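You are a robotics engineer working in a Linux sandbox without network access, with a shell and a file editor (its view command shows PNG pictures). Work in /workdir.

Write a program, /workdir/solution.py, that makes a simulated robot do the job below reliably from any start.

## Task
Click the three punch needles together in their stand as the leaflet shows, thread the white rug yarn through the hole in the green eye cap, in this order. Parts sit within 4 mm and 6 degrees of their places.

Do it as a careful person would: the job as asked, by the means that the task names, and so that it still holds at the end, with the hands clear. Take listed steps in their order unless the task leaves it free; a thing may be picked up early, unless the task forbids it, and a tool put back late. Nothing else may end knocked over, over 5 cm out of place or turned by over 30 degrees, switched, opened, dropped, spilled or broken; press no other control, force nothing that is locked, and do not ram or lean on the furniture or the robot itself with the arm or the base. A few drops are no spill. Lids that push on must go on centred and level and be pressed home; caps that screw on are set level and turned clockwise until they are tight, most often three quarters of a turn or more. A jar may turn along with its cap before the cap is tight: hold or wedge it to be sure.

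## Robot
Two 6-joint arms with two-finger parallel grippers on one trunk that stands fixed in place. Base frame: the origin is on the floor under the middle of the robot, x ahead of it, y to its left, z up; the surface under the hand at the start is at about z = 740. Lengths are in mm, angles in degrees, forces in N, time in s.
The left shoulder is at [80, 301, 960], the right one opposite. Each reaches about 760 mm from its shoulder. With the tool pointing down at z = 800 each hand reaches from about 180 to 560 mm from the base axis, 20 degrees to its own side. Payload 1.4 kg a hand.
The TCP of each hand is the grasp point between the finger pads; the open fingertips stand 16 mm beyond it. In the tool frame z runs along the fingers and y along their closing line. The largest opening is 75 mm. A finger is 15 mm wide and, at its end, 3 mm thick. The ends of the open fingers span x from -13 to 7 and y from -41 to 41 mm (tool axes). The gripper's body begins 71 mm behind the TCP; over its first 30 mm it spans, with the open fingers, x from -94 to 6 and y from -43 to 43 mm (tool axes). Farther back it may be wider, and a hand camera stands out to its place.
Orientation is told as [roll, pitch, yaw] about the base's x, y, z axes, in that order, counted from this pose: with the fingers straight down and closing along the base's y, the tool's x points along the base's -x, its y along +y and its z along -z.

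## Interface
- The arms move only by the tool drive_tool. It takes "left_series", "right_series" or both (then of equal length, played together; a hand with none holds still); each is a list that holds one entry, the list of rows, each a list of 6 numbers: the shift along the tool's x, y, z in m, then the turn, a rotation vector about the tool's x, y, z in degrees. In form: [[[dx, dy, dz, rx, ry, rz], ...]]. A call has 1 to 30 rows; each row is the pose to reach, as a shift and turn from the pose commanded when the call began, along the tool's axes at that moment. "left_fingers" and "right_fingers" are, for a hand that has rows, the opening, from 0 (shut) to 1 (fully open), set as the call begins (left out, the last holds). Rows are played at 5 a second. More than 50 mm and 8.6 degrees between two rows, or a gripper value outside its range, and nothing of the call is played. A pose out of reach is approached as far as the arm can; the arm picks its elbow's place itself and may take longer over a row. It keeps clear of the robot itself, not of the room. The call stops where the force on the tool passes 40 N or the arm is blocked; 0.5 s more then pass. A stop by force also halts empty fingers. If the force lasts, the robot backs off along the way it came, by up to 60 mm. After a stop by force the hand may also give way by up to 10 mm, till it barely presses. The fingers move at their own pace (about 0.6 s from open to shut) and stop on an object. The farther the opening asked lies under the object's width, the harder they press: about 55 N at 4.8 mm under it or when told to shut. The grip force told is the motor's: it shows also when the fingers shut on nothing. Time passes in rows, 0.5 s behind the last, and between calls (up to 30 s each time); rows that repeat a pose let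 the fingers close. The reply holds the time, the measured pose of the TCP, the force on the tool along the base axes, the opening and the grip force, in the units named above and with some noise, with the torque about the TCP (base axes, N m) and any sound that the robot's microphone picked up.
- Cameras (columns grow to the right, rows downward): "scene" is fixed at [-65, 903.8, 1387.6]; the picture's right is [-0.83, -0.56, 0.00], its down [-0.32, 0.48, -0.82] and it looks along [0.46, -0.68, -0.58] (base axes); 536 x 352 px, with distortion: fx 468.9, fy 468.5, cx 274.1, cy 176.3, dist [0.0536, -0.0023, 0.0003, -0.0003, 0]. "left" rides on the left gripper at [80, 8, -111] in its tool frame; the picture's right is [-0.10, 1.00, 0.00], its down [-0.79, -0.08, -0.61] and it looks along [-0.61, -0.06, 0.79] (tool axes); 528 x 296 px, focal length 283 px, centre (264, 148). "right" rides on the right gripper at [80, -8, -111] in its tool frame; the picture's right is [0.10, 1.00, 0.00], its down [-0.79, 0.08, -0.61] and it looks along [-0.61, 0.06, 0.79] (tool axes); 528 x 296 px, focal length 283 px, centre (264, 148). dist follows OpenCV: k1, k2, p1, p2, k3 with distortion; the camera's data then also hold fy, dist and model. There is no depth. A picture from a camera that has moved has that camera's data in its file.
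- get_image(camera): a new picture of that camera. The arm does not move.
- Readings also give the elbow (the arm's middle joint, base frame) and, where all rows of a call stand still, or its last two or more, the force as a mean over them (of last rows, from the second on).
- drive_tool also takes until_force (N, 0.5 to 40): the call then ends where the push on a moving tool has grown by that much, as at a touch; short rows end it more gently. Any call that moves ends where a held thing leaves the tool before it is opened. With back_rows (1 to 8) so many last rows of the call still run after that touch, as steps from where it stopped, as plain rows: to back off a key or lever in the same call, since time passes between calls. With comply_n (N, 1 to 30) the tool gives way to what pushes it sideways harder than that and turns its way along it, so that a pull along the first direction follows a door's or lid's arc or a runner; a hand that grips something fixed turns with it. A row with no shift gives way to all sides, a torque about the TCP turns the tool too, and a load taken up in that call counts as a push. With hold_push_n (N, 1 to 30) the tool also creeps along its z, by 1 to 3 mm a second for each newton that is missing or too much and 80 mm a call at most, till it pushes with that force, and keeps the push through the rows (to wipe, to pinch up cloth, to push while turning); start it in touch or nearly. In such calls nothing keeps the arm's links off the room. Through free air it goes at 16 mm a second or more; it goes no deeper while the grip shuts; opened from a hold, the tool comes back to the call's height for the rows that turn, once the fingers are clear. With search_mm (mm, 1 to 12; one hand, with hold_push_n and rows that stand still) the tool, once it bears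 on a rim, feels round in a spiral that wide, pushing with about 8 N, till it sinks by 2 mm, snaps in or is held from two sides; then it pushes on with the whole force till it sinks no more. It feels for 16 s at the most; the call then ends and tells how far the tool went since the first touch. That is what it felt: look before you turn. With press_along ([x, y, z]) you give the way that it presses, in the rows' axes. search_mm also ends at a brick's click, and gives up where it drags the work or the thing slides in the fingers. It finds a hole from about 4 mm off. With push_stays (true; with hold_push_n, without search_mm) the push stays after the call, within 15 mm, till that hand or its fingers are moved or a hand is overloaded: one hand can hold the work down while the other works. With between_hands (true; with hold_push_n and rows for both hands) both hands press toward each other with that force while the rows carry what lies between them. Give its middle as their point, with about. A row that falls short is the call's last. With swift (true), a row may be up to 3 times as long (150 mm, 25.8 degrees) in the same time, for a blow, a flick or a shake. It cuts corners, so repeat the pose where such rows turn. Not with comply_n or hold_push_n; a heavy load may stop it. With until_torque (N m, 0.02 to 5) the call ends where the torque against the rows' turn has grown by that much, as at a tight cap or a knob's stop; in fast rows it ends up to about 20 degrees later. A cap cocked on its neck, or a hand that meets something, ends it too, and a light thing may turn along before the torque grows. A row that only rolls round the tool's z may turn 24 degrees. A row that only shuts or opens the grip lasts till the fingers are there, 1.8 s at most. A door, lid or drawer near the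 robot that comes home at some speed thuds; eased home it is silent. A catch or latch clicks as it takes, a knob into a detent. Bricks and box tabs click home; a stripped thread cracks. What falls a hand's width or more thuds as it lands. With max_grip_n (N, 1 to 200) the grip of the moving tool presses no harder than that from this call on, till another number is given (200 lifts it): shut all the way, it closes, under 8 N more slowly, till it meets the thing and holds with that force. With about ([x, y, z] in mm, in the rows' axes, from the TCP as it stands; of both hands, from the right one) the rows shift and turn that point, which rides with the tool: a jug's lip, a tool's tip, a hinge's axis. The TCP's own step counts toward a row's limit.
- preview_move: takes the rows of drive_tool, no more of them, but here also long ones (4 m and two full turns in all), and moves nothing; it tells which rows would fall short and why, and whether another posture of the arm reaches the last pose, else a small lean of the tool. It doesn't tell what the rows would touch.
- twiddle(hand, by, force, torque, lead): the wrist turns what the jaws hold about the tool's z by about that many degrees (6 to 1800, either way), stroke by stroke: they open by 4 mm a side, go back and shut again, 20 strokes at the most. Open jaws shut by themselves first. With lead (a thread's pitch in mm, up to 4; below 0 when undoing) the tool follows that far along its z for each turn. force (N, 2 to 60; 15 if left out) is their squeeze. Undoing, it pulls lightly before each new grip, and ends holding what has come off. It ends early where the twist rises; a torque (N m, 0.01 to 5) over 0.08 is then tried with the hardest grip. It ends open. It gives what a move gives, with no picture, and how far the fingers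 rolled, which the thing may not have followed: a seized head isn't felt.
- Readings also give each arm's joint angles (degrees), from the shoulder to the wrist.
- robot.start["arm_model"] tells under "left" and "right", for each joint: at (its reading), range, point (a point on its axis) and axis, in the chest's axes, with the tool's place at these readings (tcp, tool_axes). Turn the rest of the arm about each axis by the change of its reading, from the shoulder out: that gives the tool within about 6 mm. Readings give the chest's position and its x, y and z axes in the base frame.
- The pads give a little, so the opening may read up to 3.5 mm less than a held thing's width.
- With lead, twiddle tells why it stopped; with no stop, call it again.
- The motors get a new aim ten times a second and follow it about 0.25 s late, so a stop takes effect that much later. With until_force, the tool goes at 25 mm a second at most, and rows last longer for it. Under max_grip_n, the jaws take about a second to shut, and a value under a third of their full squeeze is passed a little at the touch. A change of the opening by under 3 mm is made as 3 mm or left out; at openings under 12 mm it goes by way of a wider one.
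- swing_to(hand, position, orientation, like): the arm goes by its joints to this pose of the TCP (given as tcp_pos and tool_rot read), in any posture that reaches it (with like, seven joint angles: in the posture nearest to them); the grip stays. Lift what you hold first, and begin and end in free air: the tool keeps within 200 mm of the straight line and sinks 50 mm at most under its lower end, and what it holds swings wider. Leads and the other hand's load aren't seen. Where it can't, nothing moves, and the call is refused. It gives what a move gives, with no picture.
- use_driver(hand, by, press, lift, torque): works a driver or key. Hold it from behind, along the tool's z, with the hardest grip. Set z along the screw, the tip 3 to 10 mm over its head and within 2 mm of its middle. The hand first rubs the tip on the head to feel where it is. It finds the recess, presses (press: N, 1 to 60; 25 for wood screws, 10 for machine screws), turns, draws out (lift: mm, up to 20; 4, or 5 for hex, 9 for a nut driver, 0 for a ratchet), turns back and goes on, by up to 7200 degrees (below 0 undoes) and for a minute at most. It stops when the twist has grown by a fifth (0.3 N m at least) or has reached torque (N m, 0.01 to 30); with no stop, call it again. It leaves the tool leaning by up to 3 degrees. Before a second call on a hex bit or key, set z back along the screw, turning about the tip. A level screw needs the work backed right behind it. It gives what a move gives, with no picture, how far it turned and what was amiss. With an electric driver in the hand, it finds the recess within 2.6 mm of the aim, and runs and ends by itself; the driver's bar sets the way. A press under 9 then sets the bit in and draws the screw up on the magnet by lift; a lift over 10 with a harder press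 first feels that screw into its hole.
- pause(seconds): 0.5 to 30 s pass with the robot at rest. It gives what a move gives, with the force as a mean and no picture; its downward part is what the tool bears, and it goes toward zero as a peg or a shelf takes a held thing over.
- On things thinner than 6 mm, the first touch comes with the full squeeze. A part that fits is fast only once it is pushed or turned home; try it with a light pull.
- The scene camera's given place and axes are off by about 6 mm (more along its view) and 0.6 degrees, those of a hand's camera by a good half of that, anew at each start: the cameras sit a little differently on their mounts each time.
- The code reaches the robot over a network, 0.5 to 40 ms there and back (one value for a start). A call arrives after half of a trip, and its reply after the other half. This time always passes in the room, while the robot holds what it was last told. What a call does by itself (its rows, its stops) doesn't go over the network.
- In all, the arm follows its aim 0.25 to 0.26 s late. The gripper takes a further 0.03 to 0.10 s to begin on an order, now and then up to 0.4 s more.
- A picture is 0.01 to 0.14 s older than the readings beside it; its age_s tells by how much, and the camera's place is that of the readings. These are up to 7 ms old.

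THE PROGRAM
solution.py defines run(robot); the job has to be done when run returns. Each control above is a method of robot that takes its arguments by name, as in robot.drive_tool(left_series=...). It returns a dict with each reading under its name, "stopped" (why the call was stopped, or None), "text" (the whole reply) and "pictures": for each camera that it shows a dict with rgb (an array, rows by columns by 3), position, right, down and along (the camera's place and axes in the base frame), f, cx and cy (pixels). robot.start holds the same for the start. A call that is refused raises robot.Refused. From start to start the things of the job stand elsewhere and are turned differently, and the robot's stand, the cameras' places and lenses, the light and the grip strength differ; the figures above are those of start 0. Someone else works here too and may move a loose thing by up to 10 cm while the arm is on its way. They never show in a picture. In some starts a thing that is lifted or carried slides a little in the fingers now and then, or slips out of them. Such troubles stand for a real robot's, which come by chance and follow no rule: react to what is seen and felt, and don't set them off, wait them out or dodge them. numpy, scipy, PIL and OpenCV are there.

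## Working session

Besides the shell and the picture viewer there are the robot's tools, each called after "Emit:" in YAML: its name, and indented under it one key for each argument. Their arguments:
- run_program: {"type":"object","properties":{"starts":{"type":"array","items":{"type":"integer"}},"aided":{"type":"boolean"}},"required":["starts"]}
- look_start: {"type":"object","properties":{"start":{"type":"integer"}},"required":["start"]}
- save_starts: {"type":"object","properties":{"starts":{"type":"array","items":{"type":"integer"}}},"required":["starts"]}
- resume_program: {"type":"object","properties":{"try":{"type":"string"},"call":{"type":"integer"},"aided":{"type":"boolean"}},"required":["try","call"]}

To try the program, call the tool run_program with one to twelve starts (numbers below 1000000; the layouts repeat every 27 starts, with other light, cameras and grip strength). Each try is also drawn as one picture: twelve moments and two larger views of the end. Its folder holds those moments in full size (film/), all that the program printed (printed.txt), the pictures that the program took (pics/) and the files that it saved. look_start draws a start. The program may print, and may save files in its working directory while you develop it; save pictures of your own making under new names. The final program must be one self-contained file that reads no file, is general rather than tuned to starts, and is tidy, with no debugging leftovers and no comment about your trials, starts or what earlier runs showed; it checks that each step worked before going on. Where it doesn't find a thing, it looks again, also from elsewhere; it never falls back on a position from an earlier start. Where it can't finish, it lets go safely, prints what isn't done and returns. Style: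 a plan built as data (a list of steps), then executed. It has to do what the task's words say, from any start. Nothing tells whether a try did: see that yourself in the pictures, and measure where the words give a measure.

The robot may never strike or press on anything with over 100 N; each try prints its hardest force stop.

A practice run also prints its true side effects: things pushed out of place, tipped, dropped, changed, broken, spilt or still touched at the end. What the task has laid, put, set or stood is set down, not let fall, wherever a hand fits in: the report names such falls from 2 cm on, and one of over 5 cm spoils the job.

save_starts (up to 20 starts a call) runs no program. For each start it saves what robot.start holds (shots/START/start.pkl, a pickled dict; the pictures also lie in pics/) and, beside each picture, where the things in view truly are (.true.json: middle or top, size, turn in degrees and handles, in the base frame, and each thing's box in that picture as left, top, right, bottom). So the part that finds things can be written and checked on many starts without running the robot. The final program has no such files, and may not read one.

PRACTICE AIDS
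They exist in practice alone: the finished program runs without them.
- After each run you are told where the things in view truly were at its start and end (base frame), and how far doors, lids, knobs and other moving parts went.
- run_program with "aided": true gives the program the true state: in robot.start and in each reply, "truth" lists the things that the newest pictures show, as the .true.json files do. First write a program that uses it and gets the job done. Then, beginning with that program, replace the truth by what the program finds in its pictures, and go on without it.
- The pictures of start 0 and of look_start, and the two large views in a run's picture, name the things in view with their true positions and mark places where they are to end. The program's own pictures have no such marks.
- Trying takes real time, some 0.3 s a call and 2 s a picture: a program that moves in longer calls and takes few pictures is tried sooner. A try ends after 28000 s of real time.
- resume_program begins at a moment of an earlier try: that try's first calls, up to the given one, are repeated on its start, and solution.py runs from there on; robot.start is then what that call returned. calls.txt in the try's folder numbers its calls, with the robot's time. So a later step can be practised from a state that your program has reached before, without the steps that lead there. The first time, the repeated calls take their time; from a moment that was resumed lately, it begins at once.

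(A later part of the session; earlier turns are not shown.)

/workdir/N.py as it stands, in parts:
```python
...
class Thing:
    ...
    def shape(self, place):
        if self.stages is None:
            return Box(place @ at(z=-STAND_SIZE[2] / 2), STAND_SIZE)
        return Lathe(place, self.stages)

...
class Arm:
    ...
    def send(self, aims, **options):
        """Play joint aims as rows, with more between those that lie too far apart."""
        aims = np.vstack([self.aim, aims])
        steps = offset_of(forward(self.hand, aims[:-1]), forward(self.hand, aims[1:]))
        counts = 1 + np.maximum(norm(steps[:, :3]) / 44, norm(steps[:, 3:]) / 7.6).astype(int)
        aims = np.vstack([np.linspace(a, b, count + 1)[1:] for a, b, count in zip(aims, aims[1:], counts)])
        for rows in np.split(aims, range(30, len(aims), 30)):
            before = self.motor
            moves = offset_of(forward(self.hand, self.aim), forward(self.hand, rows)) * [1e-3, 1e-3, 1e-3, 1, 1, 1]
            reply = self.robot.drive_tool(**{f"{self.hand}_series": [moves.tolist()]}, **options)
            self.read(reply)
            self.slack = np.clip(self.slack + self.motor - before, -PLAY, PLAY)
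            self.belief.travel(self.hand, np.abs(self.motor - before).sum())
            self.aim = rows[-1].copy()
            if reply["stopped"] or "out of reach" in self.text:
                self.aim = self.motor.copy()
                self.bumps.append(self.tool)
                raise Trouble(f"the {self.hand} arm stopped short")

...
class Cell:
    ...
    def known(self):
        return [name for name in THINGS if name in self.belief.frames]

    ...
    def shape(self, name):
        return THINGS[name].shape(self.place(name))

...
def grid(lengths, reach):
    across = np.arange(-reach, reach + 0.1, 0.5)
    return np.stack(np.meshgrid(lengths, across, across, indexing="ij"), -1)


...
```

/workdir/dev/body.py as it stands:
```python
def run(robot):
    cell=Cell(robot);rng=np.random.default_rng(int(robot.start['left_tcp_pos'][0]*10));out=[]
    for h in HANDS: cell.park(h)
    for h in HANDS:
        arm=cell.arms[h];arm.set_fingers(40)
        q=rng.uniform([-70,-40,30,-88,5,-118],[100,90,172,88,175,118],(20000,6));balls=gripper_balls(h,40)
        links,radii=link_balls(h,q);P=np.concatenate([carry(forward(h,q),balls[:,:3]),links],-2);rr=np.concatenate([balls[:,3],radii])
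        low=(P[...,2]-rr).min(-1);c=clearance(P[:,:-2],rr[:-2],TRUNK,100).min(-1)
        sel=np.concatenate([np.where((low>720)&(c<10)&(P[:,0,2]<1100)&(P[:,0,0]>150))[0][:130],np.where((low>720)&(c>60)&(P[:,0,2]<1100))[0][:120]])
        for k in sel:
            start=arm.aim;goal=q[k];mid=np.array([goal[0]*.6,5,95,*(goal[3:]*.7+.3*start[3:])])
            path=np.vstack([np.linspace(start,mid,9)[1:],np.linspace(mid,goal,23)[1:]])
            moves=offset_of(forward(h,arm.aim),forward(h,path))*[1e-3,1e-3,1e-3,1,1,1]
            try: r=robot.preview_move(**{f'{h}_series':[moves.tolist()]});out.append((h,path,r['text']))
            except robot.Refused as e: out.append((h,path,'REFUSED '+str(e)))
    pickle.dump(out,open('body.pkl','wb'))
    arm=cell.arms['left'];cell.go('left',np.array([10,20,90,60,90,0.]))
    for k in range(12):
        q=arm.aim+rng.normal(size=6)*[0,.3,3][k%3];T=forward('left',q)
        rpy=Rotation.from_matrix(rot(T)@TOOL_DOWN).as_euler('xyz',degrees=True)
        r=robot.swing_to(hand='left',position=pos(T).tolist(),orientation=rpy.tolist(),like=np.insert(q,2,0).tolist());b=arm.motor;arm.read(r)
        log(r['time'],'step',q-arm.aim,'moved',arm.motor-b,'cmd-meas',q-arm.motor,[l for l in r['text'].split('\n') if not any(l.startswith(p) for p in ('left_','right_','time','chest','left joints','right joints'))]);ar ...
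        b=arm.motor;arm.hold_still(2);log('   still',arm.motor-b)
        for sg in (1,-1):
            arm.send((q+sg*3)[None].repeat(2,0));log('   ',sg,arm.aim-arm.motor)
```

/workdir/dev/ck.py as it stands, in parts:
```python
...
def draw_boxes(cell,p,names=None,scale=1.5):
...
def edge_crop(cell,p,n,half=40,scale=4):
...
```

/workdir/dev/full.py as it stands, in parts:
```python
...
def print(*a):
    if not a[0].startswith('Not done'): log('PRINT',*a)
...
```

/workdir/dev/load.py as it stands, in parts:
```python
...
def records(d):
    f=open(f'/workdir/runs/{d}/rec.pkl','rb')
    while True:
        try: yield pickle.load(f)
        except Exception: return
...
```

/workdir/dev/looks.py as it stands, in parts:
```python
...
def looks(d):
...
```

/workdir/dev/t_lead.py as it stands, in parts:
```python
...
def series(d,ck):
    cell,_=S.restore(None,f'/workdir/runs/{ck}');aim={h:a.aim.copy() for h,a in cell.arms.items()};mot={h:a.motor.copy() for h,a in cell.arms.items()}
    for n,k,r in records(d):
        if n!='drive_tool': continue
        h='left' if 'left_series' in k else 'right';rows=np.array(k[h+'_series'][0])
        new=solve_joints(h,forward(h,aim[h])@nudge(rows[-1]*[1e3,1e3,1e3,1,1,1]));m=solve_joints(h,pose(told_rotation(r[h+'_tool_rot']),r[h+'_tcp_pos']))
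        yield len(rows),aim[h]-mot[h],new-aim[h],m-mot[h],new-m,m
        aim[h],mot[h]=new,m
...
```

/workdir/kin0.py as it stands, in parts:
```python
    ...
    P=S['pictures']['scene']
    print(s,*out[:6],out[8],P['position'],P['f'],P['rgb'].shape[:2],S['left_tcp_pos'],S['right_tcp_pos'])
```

View /workdir/v/m.png

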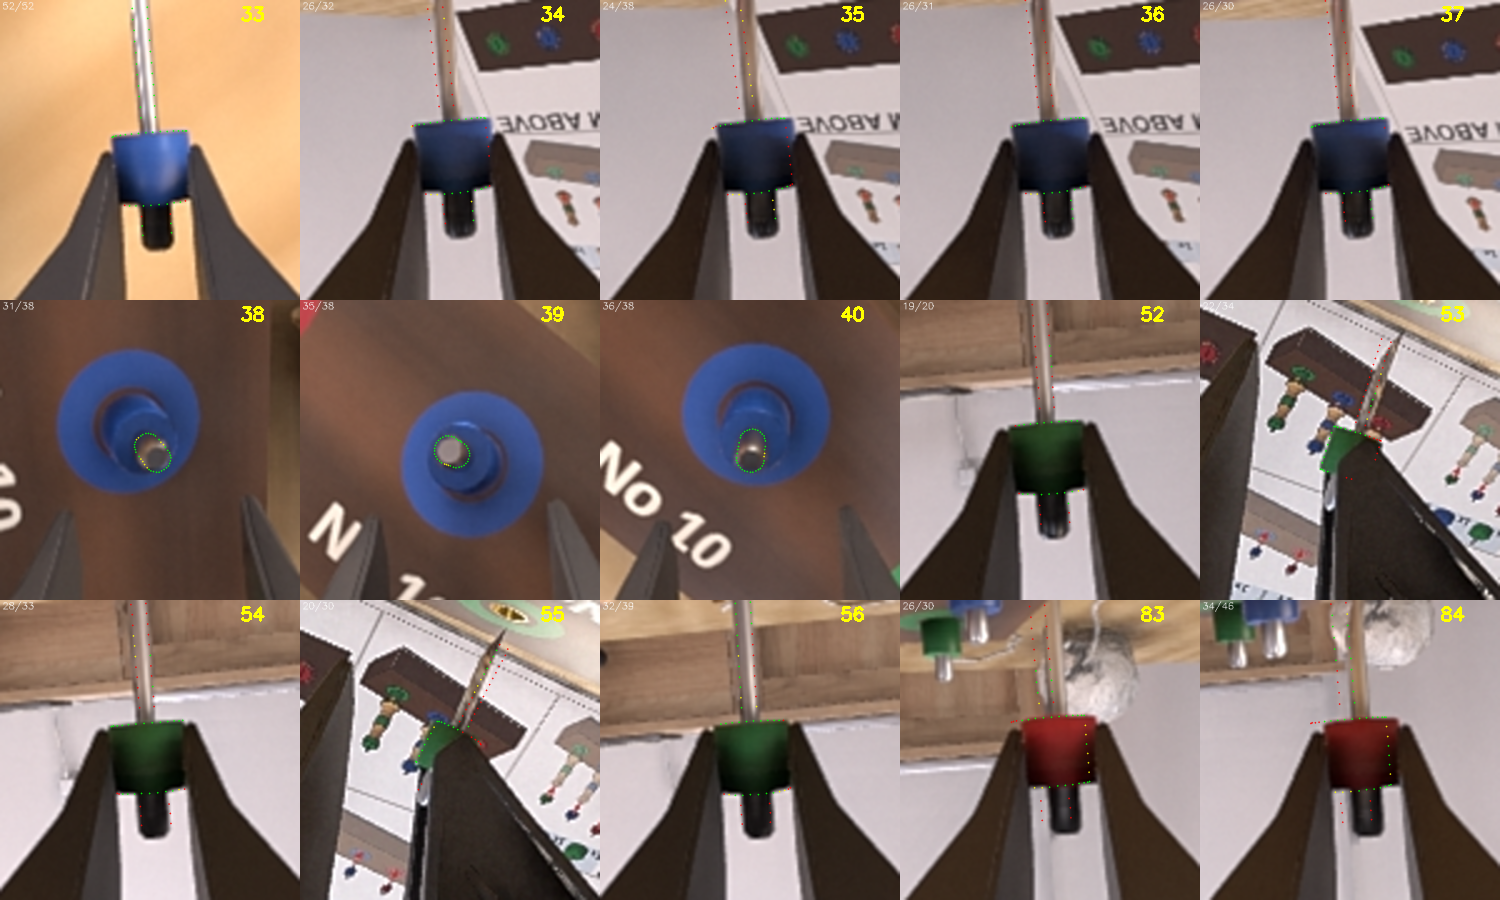

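```bash
cd /workdir/runs && f(){ grep -v "checkpoint\|>locate\|>note" $1/log.txt | cut -c1-150 | awk -v a="$2" 'index($0,a){f=1} f' | head -$3; }; f 033_start9 ">set_in_place green cap" 42; echo ======; f 033_start7 ">set_in_place blue handle" 24;  echo ======; f 033_start18 ">set_in_place red cap" 50
```

```text
>set_in_place green cap [call 658]
    >confirm_part green cap [call 658]
      look 160 l found 1 missed [] green cap: 30/30 moved 0.0 err [-0.6 -0.2  0.1] tilt 0/0 yaw 175 z 753
      look 161 l found 3 missed [] green cap: 32/40 moved 0.0 err [-0.6 -0.2  0.1] tilt 0/0 yaw 175 z 753
  >read_eye green cap [call 662]
    look 162 l found 1 missed [] green cap: 30/30 moved 0.3 err [-0.9 -0.5  0.2] tilt 0/0 yaw 175 z 753
   direct right 40 310.0 1.2
  >pick green cap right p40 r310 s1.20 [call 664]
    >close_on green cap right p40 r310 s1.20 [call 664]
      fingers r 44 -> 44.6 f [ 0.  -0.3 -0.1]
      look 163 r found 1 missed [] green cap: 39/40 moved 0.2 err [-0.7 -0.4  0.1] tilt 0/0 yaw 175 z 753
      look 164 r found 1 missed [] green cap: 37/40 moved 0.0 err [-0.6 -0.4  0.1] tilt 0/0 yaw 175 z 753
      fingers r 0 -> 0.0 f [-1.1 -0.4  0.9]
      TROUBLE the fingers did not shut on the green cap
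    TROUBLE the fingers did not shut on the green cap
  TROUBLE the fingers did not shut on the green cap
PRINT Could not put the green cap in its place: the fingers did not shut on the green cap
>recover [call 677]
>set_in_place green cap [call 680]
    >confirm_part green cap [call 680]
      look 165 l found 0 missed ['green cap'] green cap: - moved 0.0 err [ 11.4 -15.4   0.1] tilt 0/0 yaw 107 z 753
      look 166 l found 1 missed ['stand', 'green cap'] green cap: - moved 0.0 err [ 11.3 -15.3   0.1] tilt 0/0 yaw 107 z 753
  >read_eye green cap [call 684]
    look 167 l found 1 missed [] green cap: 30/30 moved 0.2 err [-0.8 -0.4  0.1] tilt 0/0 yaw 107 z 753
   direct right 40 330.0 1.2
  >pick green cap right p40 r330 s1.20 [call 686]
    >close_on green cap right p40 r330 s1.20 [call 686]
      fingers r 44 -> 44.3 f [ 1.9 -2.4  1.2]
      look 168 r found 2 missed ['stand'] green cap: 37/40 moved 0.4 err [-1.3 -0.3  0.1] tilt 0/0 yaw 107 z 753
      look 169 r found 2 missed ['stand'] green cap: 29/40 moved 0.0 err [-1.2 -0.3  0.1] tilt 0/0 yaw 107 z 753
      fingers r 0 -> 0.0 f [-0.4 -1.7  3.1]
      TROUBLE the fingers did not shut on the green cap
    TROUBLE the fingers did not shut on the green cap
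  TROUBLE the fingers did not shut on the green cap
PRINT Could not put the green cap in its place: the fingers did not shut on the green cap
>recover [call 698]
>set_in_place green cap [call 701]
    >confirm_part green cap [call 701]
      look 170 l found 0 missed ['green cap'] green cap: - moved 0.0 err [-11.2 -20.3   0.1] tilt 0/0 yaw 24 z 753
      look 171 l found 0 missed ['green cap'] green cap: - moved 0.0 err [-11.2 -20.3   0.1] tilt 0/0 yaw 24 z 753
  >read_eye green cap [call 705]
    look 172 l found 1 missed [] green cap: 30/30 moved 0.7 err [ 0.3 -0.8  0.2] tilt 0/0 yaw 24 z 753
======
>set_in_place blue handle [call 298]
    >confirm_part blue handle [call 298]
      look 78 l found 3 missed [] blue handle: 52/65 moved 0.0 err [-1.1 -0.2  0.3] tilt 92/93 yaw -8 z 753
      look 79 l found 2 missed [] blue handle: 47/58 moved 0.0 err [-1.1 -0.3  0.3] tilt 92/93 yaw -8 z 753
   direct left 80 270.0 0.6
  >pick blue handle left p80 r270 s0.60 [call 302]
    >close_on blue handle left p80 r270 s0.60 [call 302]
      fingers l 44 -> 44.5 f [0.  0.6 0.9]
      look 80 l found 3 missed [] blue handle: 68/74 moved 0.1 err [-0.9 -0.3  0.3] tilt 92/93 yaw -8 z 753
      look 81 l found 2 missed [] blue handle: 67/74 moved 0.1 err [-0.9 -0.3  0.3] tilt 93/93 yaw -8 z 753
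      TROUBLE something is in the way of the left hand
    TROUBLE something is in the way of the left hand
  TROUBLE something is in the way of the left hand
PRINT Could not put the blue handle in its place: something is in the way of the left hand
>recover [call 312]
>set_in_place blue handle [call 314]
    >confirm_part blue handle [call 314]
      look 82 l found 2 missed [] blue handle: 62/74 moved 0.1 err [-0.9 -0.3  0.3] tilt 93/93 yaw -8 z 753
      look 83 l found 4 missed [] blue handle: 36/74 moved 0.1 err [-1.  -0.3  0.3] tilt 93/93 yaw -8 z 753
   direct left -60 90.0 0.46
  >pick blue handle left p-60 r90 s0.46 [call 318]
    >close_on blue handle left p-60 r90 s0.46 [call 318]
      fingers l 44 -> 44.5 f [0.6 0.3 1.4]
      look 84 l found 3 missed [] blue handle: 29/42 moved 0.2 err [-1.  -0.1  0.3] tilt 92/93 yaw -8 z 753
======
>set_in_place red cap [call 724]
    fingers l 0 -> 0.0 f [ 2.1 -0.   0.1]
    look 179 l found 0 missed [] 
    look 180 l found 6 missed [] 
    look 181 l found 0 missed [] 
    look 182 l found 3 missed [] 
    look 183 l found 2 missed [] 
    look 184 l found 3 missed [] 
    look 185 l found 1 missed ['green handle'] 
    look 186 l found 0 missed [] 
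    look 187 r found 0 missed [] 
    look 188 r found 0 missed [] 
    look 189 r found 0 missed [] 
    look 190 r found 0 missed [] 
    look 191 r found 0 missed [] 
    look 192 r found 2 missed [] 
    look 193 r found 0 missed [] 
    look 194 r found 0 missed [] 
    look 195 r found 0 missed [] 
    look 196 l found 0 missed [] 
    look 197 l found 0 missed [] 
    look 198 l found 3 missed ['blue handle', 'green handle'] 
    look 199 l found 0 missed [] 
    look 200 l found 4 missed ['red handle'] 
    look 201 l found 5 missed [] 
    look 202 l found 2 missed [] 
    TROUBLE the red cap is not to be found
  TROUBLE the red cap is not to be found
PRINT Could not put the red cap in its place: the red cap is not to be found
>recover [call 778]
>set_in_place red cap [call 780]
    look 203 l found 0 missed [] 
    look 204 l found 1 missed [] 
    look 205 l found 4 missed [] 
    look 206 l found 1 missed [] 
    look 207 l found 3 missed [] 
    look 208 l found 0 missed [] 
    look 209 l found 0 missed [] 
    look 210 r found 0 missed [] 
    look 211 r found 3 missed [] 
    look 212 r found 0 missed [] 
    look 213 r found 0 missed [] 
    look 214 r found 2 missed [] 
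    >confirm_part red cap [call 808]
      look 215 l found 1 missed [] red cap: 19/35 moved 1.0 err [ 0.3 -0.7  0.1] tilt 20/0 yaw 109 z 753
      look 216 l found 1 missed [] red cap: 25/37 moved 0.6 err [-0.  -0.8  0. ] tilt 18/0 yaw 109 z 753
  >read_eye red cap [call 815]
    look 217 l found 1 missed [] red cap: 31/31 moved 0.2 err [0.8 0.4 0.2] tilt 0/0 yaw 109 z 753
   direct left 30 90.0 0.96
  >pick red cap left p30 r90 s0.96 [call 818]
```

```bash
cd /workdir && cat src/p8_s*.py
```

```text
# ---------------------------------------------------------------- surveying the table

WORK_AREA = np.array(list(itertools.product(np.arange(230.0, 800, 30), np.arange(-430.0, 700, 30), [TABLE])))


def view_worth(cameras, points, gap):
    """How well each camera pose would show each point past fingers with a gap, from 0 to 1."""
    local = carry(inverse(cameras), points)
    across, down = (np.moveaxis(local[..., :2] / np.maximum(local[..., 2:], 1), -1, 0))
    clear = (np.abs(across) < 0.88) & (down > -0.48) & (down < np.minimum(np.abs(np.abs(across) - gap / 290) - 0.18, 0.3))
    steep = (pos(cameras)[:, None, 2] - points[:, 2]) / norm(local)
    return clear * np.clip(380 / norm(local), 0, 1) ** 2 * np.clip(2.2 * steep - 0.9, 0, 1)


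def sweep(cell, points, wants, count, distances=(280, 400), hands=HANDS, together=False):
    """Take pictures from the postures that best show the wanted points, bit by bit or all together."""
    options = [cell.viewpoints(hand, points, distances, (0, 45), 8000, cell.shapes()) for hand in hands]
    owner = np.repeat(hands, [len(q) for q, _ in options])
    q, cameras = (np.concatenate(part) for part in zip(*options))
    gap, chosen = max(cell.arms[hand].gap for hand in hands), []
    worth = np.vstack([view_worth(some, points, gap) for some in np.array_split(cameras, 20)], dtype=np.float32)
    if together:
        worth *= np.mean(worth > 0, 1, keepdims=True) ** 6
    for _ in range(min(count, len(q))):
        apart = [np.minimum(1, 0.3 + norm(q[:, 3:] - q[k, 3:]) / 90) * (norm(pos(cameras) - pos(cameras[k])) > 60)
                 for k in chosen]
        chosen.append(np.argmax(worth @ wants * np.min(apart + [np.ones(len(q))], 0)))
        wants *= 1 - 0.6 * worth[chosen[-1]]
    pictures = []
    for hand in sorted(set(owner[chosen]), key=lambda hand: -norm(cell.arms[hand].q - PARK)):
        cell.park(OTHER[hand])
        own = [k for k in chosen if owner[k] == hand]
        while own:
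            own.sort(key=lambda k: -norm(q[k] - cell.arms[hand].q))
            cell.go(str(hand), q[own.pop()])
            pictures.append(cell.look(str(hand)))
    return pictures


def searches(cell, near):
    """Ever more pictures: round a place, if there is one, and then of the whole table."""
    pictures = []
    for radius, count in ((130, 4), (math.inf, 12), (math.inf, 12))[near is None:]:
        points = WORK_AREA if radius == math.inf else near * [1, 1, 0] + TABLE * UP + cell.rng.uniform(-radius, radius, (150, 3)) * [1, 1, 0]
        for arm in cell.arms.values():
            if arm.opening > 0:
                arm.set_fingers(0)
        pictures = pictures[-12:] + sweep(cell, points, np.ones(len(points)), count, (220, 340))
        yield pictures


def fit_mount(pictures, guess):
    """Where a camera sits on its gripper, from the outline of the fingers."""
    told = [picture.place for picture in pictures]
    for picture in pictures:
        picture.place, picture.screens = np.eye(4), []
    seams = {round(picture.gap): finger_seam(picture.gap) for picture in pictures}

    def trace(place, span):
        return [Edges(picture, place, [seams[round(picture.gap)]], span) for picture in pictures]

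    tool, _ = fit_outline(trace, inverse(guess), information(3, 3, 4, 0.4, 0.4, 0.4) * len(pictures) / 2,
                          (14, 10, 6, 4, 2.5, 2))
    for picture, place in zip(pictures, told):
        picture.place = place
    return inverse(tool)


def spot_stand(picture):
    """The stand's sighting in a picture that shows all three rings, however far off the camera's place is."""
    rings, eye, best = [], pos(picture.place), None
    for colour in COLOURS:
        spots = [(picture.on_level(centre, STAND_TOP), area) for centre, area in picture.blobs(colour)]
        rings.append([spot for spot, area in spots if 300 < true_area(picture, spot, area) < 1500])
    for red, blue, green in itertools.product(*rings):
        if abs(norm(green - red) - 150) < 35 and norm((red + green) / 2 - blue) < 12:
            middle = eye + (blue - eye) * 150 / norm(green - red)
            guess = pose(about(2, bearing(green - red)), middle) @ at(y=-HOLES["blue"][1])
            place, (edges,) = fit_outline(lambda place, span: [STAND.trace(picture, place, span)], guess,
                                          information(10, 10, 15, 5, 5, 5), (6, 5, 3, 2))
            sighting = Sighting(edges, place)
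            if sighting.hits > max(70, 0.6 * sighting.looked) and (best is None or sighting.hits > best.hits):
                best = sighting
    return best


def true_area(picture, spot, pixels):
    """The area square to the line of sight of so many pixels at a spot."""
    local = picture.local(spot)
    return pixels * local[2] ** 3 / norm(local) / picture.f[0] ** 2


def level(place, height):
    """The upright pose nearest to a place, at a height."""
    return pose(about(2, bearing(rot(place)[:, 0])), [*pos(place)[:2], height])


def resting_poses(part):
    """The ways a part may stand, lie or lean on the table or hang on the point block."""
    tilts = {"point": (90, 76, 106), "handle": (93, 82, 103), "cap": (90, 135)}[part.kind]
    axes = [heading(h) * math.sin(math.radians(t)) + UP * math.cos(math.radians(t))
            for t in tilts for h in range(0, 360, 12 if part.kind != "cap" else 30)]
    poses = pose(frame_along(np.array(axes)), np.zeros(3))
    poses[:, 2, 3] = TABLE - part.lowest(poses)
    heights = [-part.stages[0, 0]] + [BLOCK_SIZE[2] + 7] * (part.kind == "point")
    return np.array([*(at(z=TABLE + height) for height in heights), *poses])


def colour_match(part, places, pictures):
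    """For each place, the matching less the mismatching area of the part's colours, and the area in view."""
    gain, area, views = np.zeros(len(places)), np.zeros(len(places)), 1e-9
    for picture in pictures:
        weight = min(1, 350 / norm(picture.local(pos(places[0])))) ** 2
        views += weight
        for drum in part.drums:
            points, areas = drum.patches()
            points, areas = carry(places, points), areas @ np.swapaxes(rot(places), -1, -2)
            facing = np.maximum(np.sum(areas * unit(pos(picture.place) - points), -1), 0) * weight
            facing *= picture.shows(points[0].mean(0))
            gain += np.sum(facing * (picture.sample(drum.colour, points) - (0.2 if drum.colour == "grey" else 0.4)), -1)
            area += facing.sum(-1)
    return gain / views, area / views


def best_pose(part, picture, pixel, pictures, rng):
    """The resting pose of a part behind a pixel that best explains the colours, with its gain and area."""
    places = resting_poses(part)
    places[:, :3, 3] = picture.on_level(np.tile(pixel, (len(places), 1)), places[:, 2, 3])
    gain, area = colour_match(part, places, pictures)
    if part.kind == "cap":
        gain[1:] -= 40
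    results = []
    for k in np.argsort(-gain)[:1 if part.kind == "cap" else 3]:
        place = places[k]
        for size in (1, 0.6, 0.35):
            jitter = rng.normal(size=(30, 3)) * size * (np.arange(30) > 0)[:, None]
            trials = pose(about(2, 6 * jitter[:, 2]) @ rot(place), pos(place) + jitter * [2.5, 2.5, 0])
            gains, areas = colour_match(part, trials, pictures)
            place = trials[gains.argmax()]
        results.append((gains.max() - 40 * (part.kind == "cap" and k > 0), areas[gains.argmax()], place))
    return max(results, key=lambda result: result[0])


def on_work_area(cell, spot):
    """Whether a spot on the table is before the robot and not behind the leaflet."""
    hidden = [shape.distance(spot) < -3 for shape in cell.furniture.get("leaflet", [])[1:]]
    return norm(WORK_AREA - spot).min() < 70 and not any(hidden)


def spot_parts(cell, pictures, names):
    """Search the pictures for loose parts; gives the place of each that is found."""
    taken = [name for name in cell.known() if name not in names]
    shapes = [THINGS[name].shape(cell.place(name)) for name in taken] + cell.screens()
    found = {}
    for colour in {PARTS[name].colour for name in names}:
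        own = [THINGS[name].shape(cell.place(name)) for name in taken if THINGS[name].colour in (colour, "")]
        blobs = [(area, picture, centre) for picture in pictures for centre, area in picture.blobs(colour)]
        tried, offers = [], []
        for area, picture, centre in sorted(blobs, key=lambda blob: -blob[0]):
            spots = picture.on_level(np.tile(centre, (4, 1)), TABLE + np.array([9.0, 20, 34, 47]))
            if (not 90 < true_area(picture, spots[0], area) < 900 or norm(spots[0] - pos(picture.place)) > 750
                    or not on_work_area(cell, spots[0]) or any(norm(spots - spot).min() < 9 for spot in tried) or any(s.distance(spots).min() < 3 for s in own)):
                continue
            views = [[view for view in pictures if view.shows(spot, 6)
                      and not hidden_by(shapes, pos(view.place), spot[None])[0]] for spot in spots]
            around = np.array([(0, 0, 0), *(4 * heading(np.arange(0, 360, 60)))])
            support = [np.mean([view.sample(colour, spot + around).max() for view in seen] or [0])
                       for spot, seen in zip(spots, views)]
            if max(support) < 0.55:
                continue
            k = int(np.argmax(np.array(support) - [0, 0.05, 0.1, 0.1]))
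            tried.append(spots[k])
            near = sorted(views[k], key=lambda view: norm(view.local(spots[k])))[:5]
            fits = {kind: best_pose(PARTS[f"{colour} {kind}"], picture, centre, near, cell.rng) for kind in KINDS}
            for kind, (gain, seen_area, guess) in fits.items():
                if f"{colour} {kind}" in names and gain > 0.75 * max(fit[0] for fit in fits.values()) and gain > 0.12 * seen_area:
                    place, share = refine_part(PARTS[f"{colour} {kind}"], guess, near, shapes)
                    offers.append((share + gain / seen_area, f"{colour} {kind}", place, share))
        for _, name, place, share in sorted(offers, key=lambda offer: -offer[0]):
            apart = all(norm(pos(place) - pos(other)) > 10 for other in found.values())
            if name not in found and share > 0.45 and apart:
                found[name] = place
    return found


def refine_part(part, guess, pictures, shapes):
    """Fit a part's outline in several pictures; gives its place and the share of its outline that is seen."""
    place, traced = fit_outline(lambda place, span: [part.trace(view, place, span, shapes) for view in pictures],
                                guess, information(3, 3, 3, 5, 5, 1), (4, 3, 2))
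    return place, sum(edges.hits(place) for edges in traced) / max(20, sum(edges.looked for edges in traced))


def lying(part, spots, bearings):
    """Poses in which a part rests flat on the table: a cap upright, the others on their sides."""
    tilt, height = {"point": (90, 8), "handle": (92.5, 13), "cap": (0, 6.5)}[part.kind]
    return pose(about(2, bearings + 90) @ about(0, tilt), spots * [1, 1, 0] + (TABLE + height) * UP)


def resting(part, place, tolerance=3.0):
    """A place set onto the table where it nearly lies flat there, with the spread of its errors."""
    axis = rot(place)[:, 2]
    flat = lying(part, pos(place), bearing(axis))
    if angle_between(axis, rot(flat)[:, 2]) < (12 if part.kind == "cap" else 5) and abs(flat[2, 3] - place[2, 3]) < tolerance:
        return flat, (3, 3, 0.05, 0.05, 0.05, 0.01) if part.kind == "cap" else (3, 0.1, 3, 0.4, 4, 0.01)
    return pose(frame_along(axis), pos(place)), (3, 3, 3, 4, 4, 0.01)


def calibrate(cell, pictures):
    """Find the stand, the furniture and the parts in the survey's pictures, and with them the errors of the arms."""
    belief = cell.belief
    for hand in HANDS:
        belief.mounts[hand] = fit_mount([picture for picture in pictures if picture.camera == hand], belief.mounts[hand])
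    for picture in pictures:
        cell.situate(picture)
    fresh = belief.mean.copy(), belief.cov.copy()
    views = [(picture, {"stand": sighting}) for picture in pictures if (sighting := spot_stand(picture))]
    if len({picture.camera for picture, _ in views}) < len(HANDS):
        raise Trouble("the stand is not in sight of both hands")
    stand = level(views[0][0].place @ views[0][1]["stand"].relative, STAND_TOP)
    belief.put("stand", stand, (60, 60, 0.2, 0.1, 0.1, 15))
    belief.absorb(views, 1.5, 6)
    for _ in range(2):
        for picture in pictures:
            cell.situate(picture)
        cell.furniture = {"leaflet": leaflet_shapes(spot_leaflet(pictures, cell.rng)[0])}
        for name, place in spot_parts(cell, pictures, list(PARTS)).items():
            belief.put(name, *resting(PARTS[name], place, 5))
        views = [(picture, cell.sightings(picture)[0]) for picture in pictures]
        size = len(fresh[0])
        belief.mean[:size], belief.cov[:size, :], belief.cov[:, :size] = fresh[0], 0, 0
        belief.cov[:size, :size] = fresh[1]
        belief.put("stand", level(cell.place("stand"), STAND_TOP), (20, 20, 0.2, 0.1, 0.1, 5))
        for name in set(cell.known()) & set(PARTS):
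            belief.loosen(name, np.where(np.diag(belief.cov)[belief.slots[name]] > 4, 8, 0))
        belief.absorb(views, 1.2, 6)
    cell.furniture = spot_furniture(cell, pictures)
    cell.yarn = spot_yarn(pictures, [cell.shape("stand")])
    spots = [pos(cell.place(name)) for name in cell.known()] + [pos(shapes[0].place) for shapes in cell.furniture.values()]
    cell.furniture["beyond"] = beyond_shapes(np.max(spots, 0)[1])
    cell.span = np.minimum(np.min(spots, 0) + [25, 0, 0], pos(stand) - [110, 200, 0]), np.minimum(np.max(spots, 0), 620)
    return views


def take_survey(cell):
    """Pictures of the whole table, and by each hand of the stand, with open and with shut fingers."""
    for hand in HANDS:
        cell.park(hand)
        cell.arms[hand].set_fingers(0)
    x, y, _ = WORK_AREA.T
    pictures = sweep(cell, WORK_AREA, np.where((x < 760) & (y > -350) & (y < 660), 1, 0.3), 14)
    seen = [(sighting.hits, picture.place @ sighting.relative) for picture in pictures if (sighting := spot_stand(picture))]
    if not seen:
        raise Trouble("the stand is not to be found")
    rings = STAND.middles()[::2, None] + 35 * heading(np.arange(0, 360, 60))
    rings = carry(max(seen, key=lambda pair: pair[0])[1], rings.reshape(-1, 3))
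    for hand, opening in itertools.product(sorted(HANDS, key=lambda hand: hand != pictures[-1].camera), (0, FULL_GAP)):
        cell.arms[hand].set_fingers(opening)
        pictures += sweep(cell, rings, np.ones(len(rings)), 2, (260, 450), (hand,), together=True)
    return pictures


def survey(cell):
    """Learn where everything is."""
    calibrate(cell, take_survey(cell))


def find_stand(cell):
    """Find the stand anew by its rings, with what stands in it, if the latest pictures have missed it."""
    if not cell.stand_misses:
        return
    last = cell.place("stand")
    cell.furniture["unsurveyed"] = [Box(last, STAND_SIZE + [200, 200, 230])]
    try:
        points = carry(last, cell.rng.uniform(-1, 1, (150, 3)) * [190, 130, 0])
        pictures = sweep(cell, points, np.ones(len(points)), 5, (300, 480))
    finally:
        del cell.furniture["unsurveyed"]
    plans = [in_plan(picture, np.dstack([picture.likeness(colour) for colour in COLOURS]), STAND_TOP) for picture in pictures]
    maps = sum(image * weight[..., None] for image, weight in plans) / (0.02 + sum(weight for _, weight in plans))[..., None]
    ring = heading(np.arange(0, 360, 15))[:, :2]
    points = np.vstack([HOLES[colour] + radius * ring for colour in COLOURS for radius in (14, 23)])
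    weights = np.repeat(np.kron(np.eye(3), [[1], [-0.6]]), len(ring), 0)
    place, _ = match_plan(maps, points, lambda yaw: weights, bearing(rot(last)[:, 0]) + np.arange(-45, 46, 3), cell.rng)
    cell.belief.put("stand", level(place, STAND_TOP), (3, 3, 0.2, 0.1, 0.1, 2))
    views = [(picture, cell.sightings(picture)[0]) for picture in pictures]
    if sum("stand" in found for _, found in views) < 2:
        cell.belief.put("stand", last, (3, 3, 0.2, 0.1, 0.1, 2))
        raise Trouble("the stand is not to be found")
    cell.belief.absorb(views, 1.0, 4)
    cell.stand_misses = 0


def note_parts(cell, pictures, name):
    """Look for a part in pictures, along with any of its colour whose place is not known."""
    names = [other for other in PARTS if other == name or other not in cell.known()]
    found = spot_parts(cell, pictures, names)
    for other, place in found.items():
        for mistaken in cell.known():
            if mistaken in PARTS and cell.parent(mistaken) is None and norm(pos(cell.place(mistaken)) - pos(place)) < 12:
                cell.forget(mistaken)
        cell.belief.put(other, *resting(PARTS[other], place))
    if found:
        cell.belief.absorb([(picture, cell.sightings(picture, list(found))[0]) for picture in pictures], 1.0, 4)
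    return name in found


def from_elsewhere(picture, target):
    """A rating of lines of sight that likes those far from the one of a picture."""
    return lambda sights: np.minimum(angle_between(sights, target - pos(picture.place)) / 35, 1) ** 2


def confirm_part(cell, name):
    """Make a loose part out afresh in two close pictures, or forget it."""
    target = pos(cell.place(name))
    pictures = [cell.view(target, (0, 40))]
    pictures.append(cell.view(target, (0, 50), (pictures[0].camera,), from_elsewhere(pictures[0], target)))
    if note_parts(cell, pictures, name) and norm(pos(cell.place(name)) - target) < 45:
        return True
    if name in cell.known():
        cell.forget(name)
    return False


def locate(cell, name):
    """Find a loose part: where it was, round there, or anywhere on the table."""
    if name in cell.known() and confirm_part(cell, name):
        return
    for pictures in searches(cell, cell.last_seen.get(name)):
        if note_parts(cell, pictures, name) and confirm_part(cell, name):
            return
    raise Trouble(f"the {name} is not to be found")
```

```bash
cd /workdir/runs && grep -v "checkpoint\|>locate\|>note" 033_start18/log.txt | cut -c1-150 | awk '/pick red cap left p30/{f=1} f' | head -12; cd ../dev; export OMP_NUM_THREADS=1 OPENBLAS_NUM_THREADS=1; python3 - <<'E'
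from ck import *
ims=[]
for d,ks in (('033_start18',(215,216,217,218,221)),('033_start9',(163,164,169,174,175))):
  for k,n,cell,p,T in looks(d):
    if k in ks and n in cell.known():
        ims.append(cv2.resize(edge_crop(cell,p,n,60,4),(300,300),interpolation=cv2.INTER_AREA));cv2.putText(ims[-1],str(k),(240,20),0,.6,(0,255,255),2)
for k,n,cell,p,T in looks('033_start7'):
    if k in (80,81): ims.append(cv2.resize(draw_boxes(cell,p),(300,300)))
plot.grid(ims,5,'/workdir/v/m.png')
R=list(records('033_start9'))
for i in range(668,678):
    n,kw,r=R[i]
    if n=='drive_tool' and 'right_series' in kw: print(i,np.shape(kw['right_series'])[1],r['right_tcp_pos'],r['right_tool_rot'],r['right_ft_force'],r['right_finger_gap'],np.delete(r['right_joint angles'],2))
R=list(records('033_start7'))
for i in range(304,313):
    n,kw,r=R[i]
    if n=='drive_tool' and 'left_series' in kw: print(i,np.shape(kw['left_series'])[1],r['left_tcp_pos'],r['left_tool_rot'],r['left_ft_force'],r['left_finger_gap'],np.delete(r['left_joint angles'],2))
E
```

```text
  >pick red cap left p30 r90 s0.96 [call 818]
    >close_on red cap left p30 r90 s0.96 [call 818]
      fingers l 44 -> 43.6 f [-1.7  0.2  0.8]
      look 218 l found 0 missed ['red cap'] red cap: - moved 0.0 err [0.8 0.4 0.2] tilt 0/0 yaw 109 z 753
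      TROUBLE the red cap is not where it was
    TROUBLE the red cap is not where it was
  TROUBLE the red cap is not where it was
PRINT Could not put the red cap in its place: the red cap is not where it was
>recover [call 821]
>set_in_place red cap [call 824]
    >confirm_part red cap [call 824]
      look 219 l found 1 missed [] red cap: 35/40 moved 0.1 err [0.7 0.4 0.2] tilt 0/0 yaw 109 z 753
668 7 [262.0, 157.9, 812.2] [-0.9, -41.7, 138.5] [-2.5, -4.0, 0.3] 44.6 [ 57.4  52.6  70.   48.3  49.1 -77.4]
670 7 [264.9, 155.6, 771.1] [-0.9, -41.8, 138.0] [-0.8, 0.4, 1.6] 44.6 [ 57.   56.4  72.9  41.7  49.  -77.3]
672 4 [265.9, 157.2, 761.2] [-0.7, -41.6, 137.9] [-2.1, -2.6, 0.7] 44.6 [ 57.   58.   72.1  41.   49.2 -77.3]
673 1 [268.3, 157.3, 760.0] [0.0, -41.1, 136.4] [-3.5, -2.8, 1.4] 44.6 [ 56.9  58.4  71.5  41.1  49.8 -76.1]
674 1 [267.8, 156.8, 760.3] [-0.6, -41.0, 137.8] [1.9, 1.3, 1.3] 44.6 [ 57.   58.3  71.6  41.4  49.8 -77.4]
675 1 [267.2, 154.7, 760.0] [0.1, -40.9, 137.3] [-1.9, -0.7, 0.1] 44.6 [ 56.9  58.3  71.5  42.   49.8 -77.4]
676 1 [267.2, 154.4, 760.0] [0.1, -40.9, 137.4] [-2.2, -1.0, 1.9] 0.0 [ 56.9  58.3  71.5  42.1  49.7 -77.5]
677 2 [267.2, 154.4, 760.0] [0.1, -40.9, 137.4] [-1.9, -0.1, 1.2] 0.0 [ 56.9  58.3  71.5  42.1  49.7 -77.5]
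304 30 [393.8, 148.2, 814.3] [-7.2, 11.1, 65.2] [-3.5, 0.1, -0.2] 44.5 [ 12.2  28.5 112.   34.8  77.7  78.6]
305 4 [403.4, 150.4, 817.7] [-2.9, 15.8, 77.9] [-3.0, 0.8, 1.5] 44.5 [ 10.   30.  110.   37.6  74.1  88.7]
307 6 [399.1, 148.5, 778.4] [-2.6, 15.8, 78.2] [0.5, -0.3, 1.9] 44.5 [ 10.4  35.1 112.8  29.8  74.1  89.2]
309 4 [401.1, 147.5, 770.2] [-2.3, 15.8, 78.0] [-4.0, 0.9, 3.6] 44.1 [ 10.5  36.9 112.   29.1  74.2  89.1]
310 1 [401.2, 147.8, 769.7] [-2.1, 15.7, 77.9] [-7.1, 1.8, 6.9] 44.1 [ 10.5  37.1 111.8  29.3  74.3  89. ]
311 1 [401.4, 148.1, 769.6] [-2.2, 15.6, 78.0] [-4.3, 1.0, 7.7] 44.1 [ 10.5  37.1 111.8  29.3  74.3  89. ]
312 1 [401.3, 148.1, 769.0] [-2.2, 15.5, 77.9] [-6.0, 0.8, 10.4] 44.1 [ 10.5  37.2 111.8  29.2  74.4  89. ]
```

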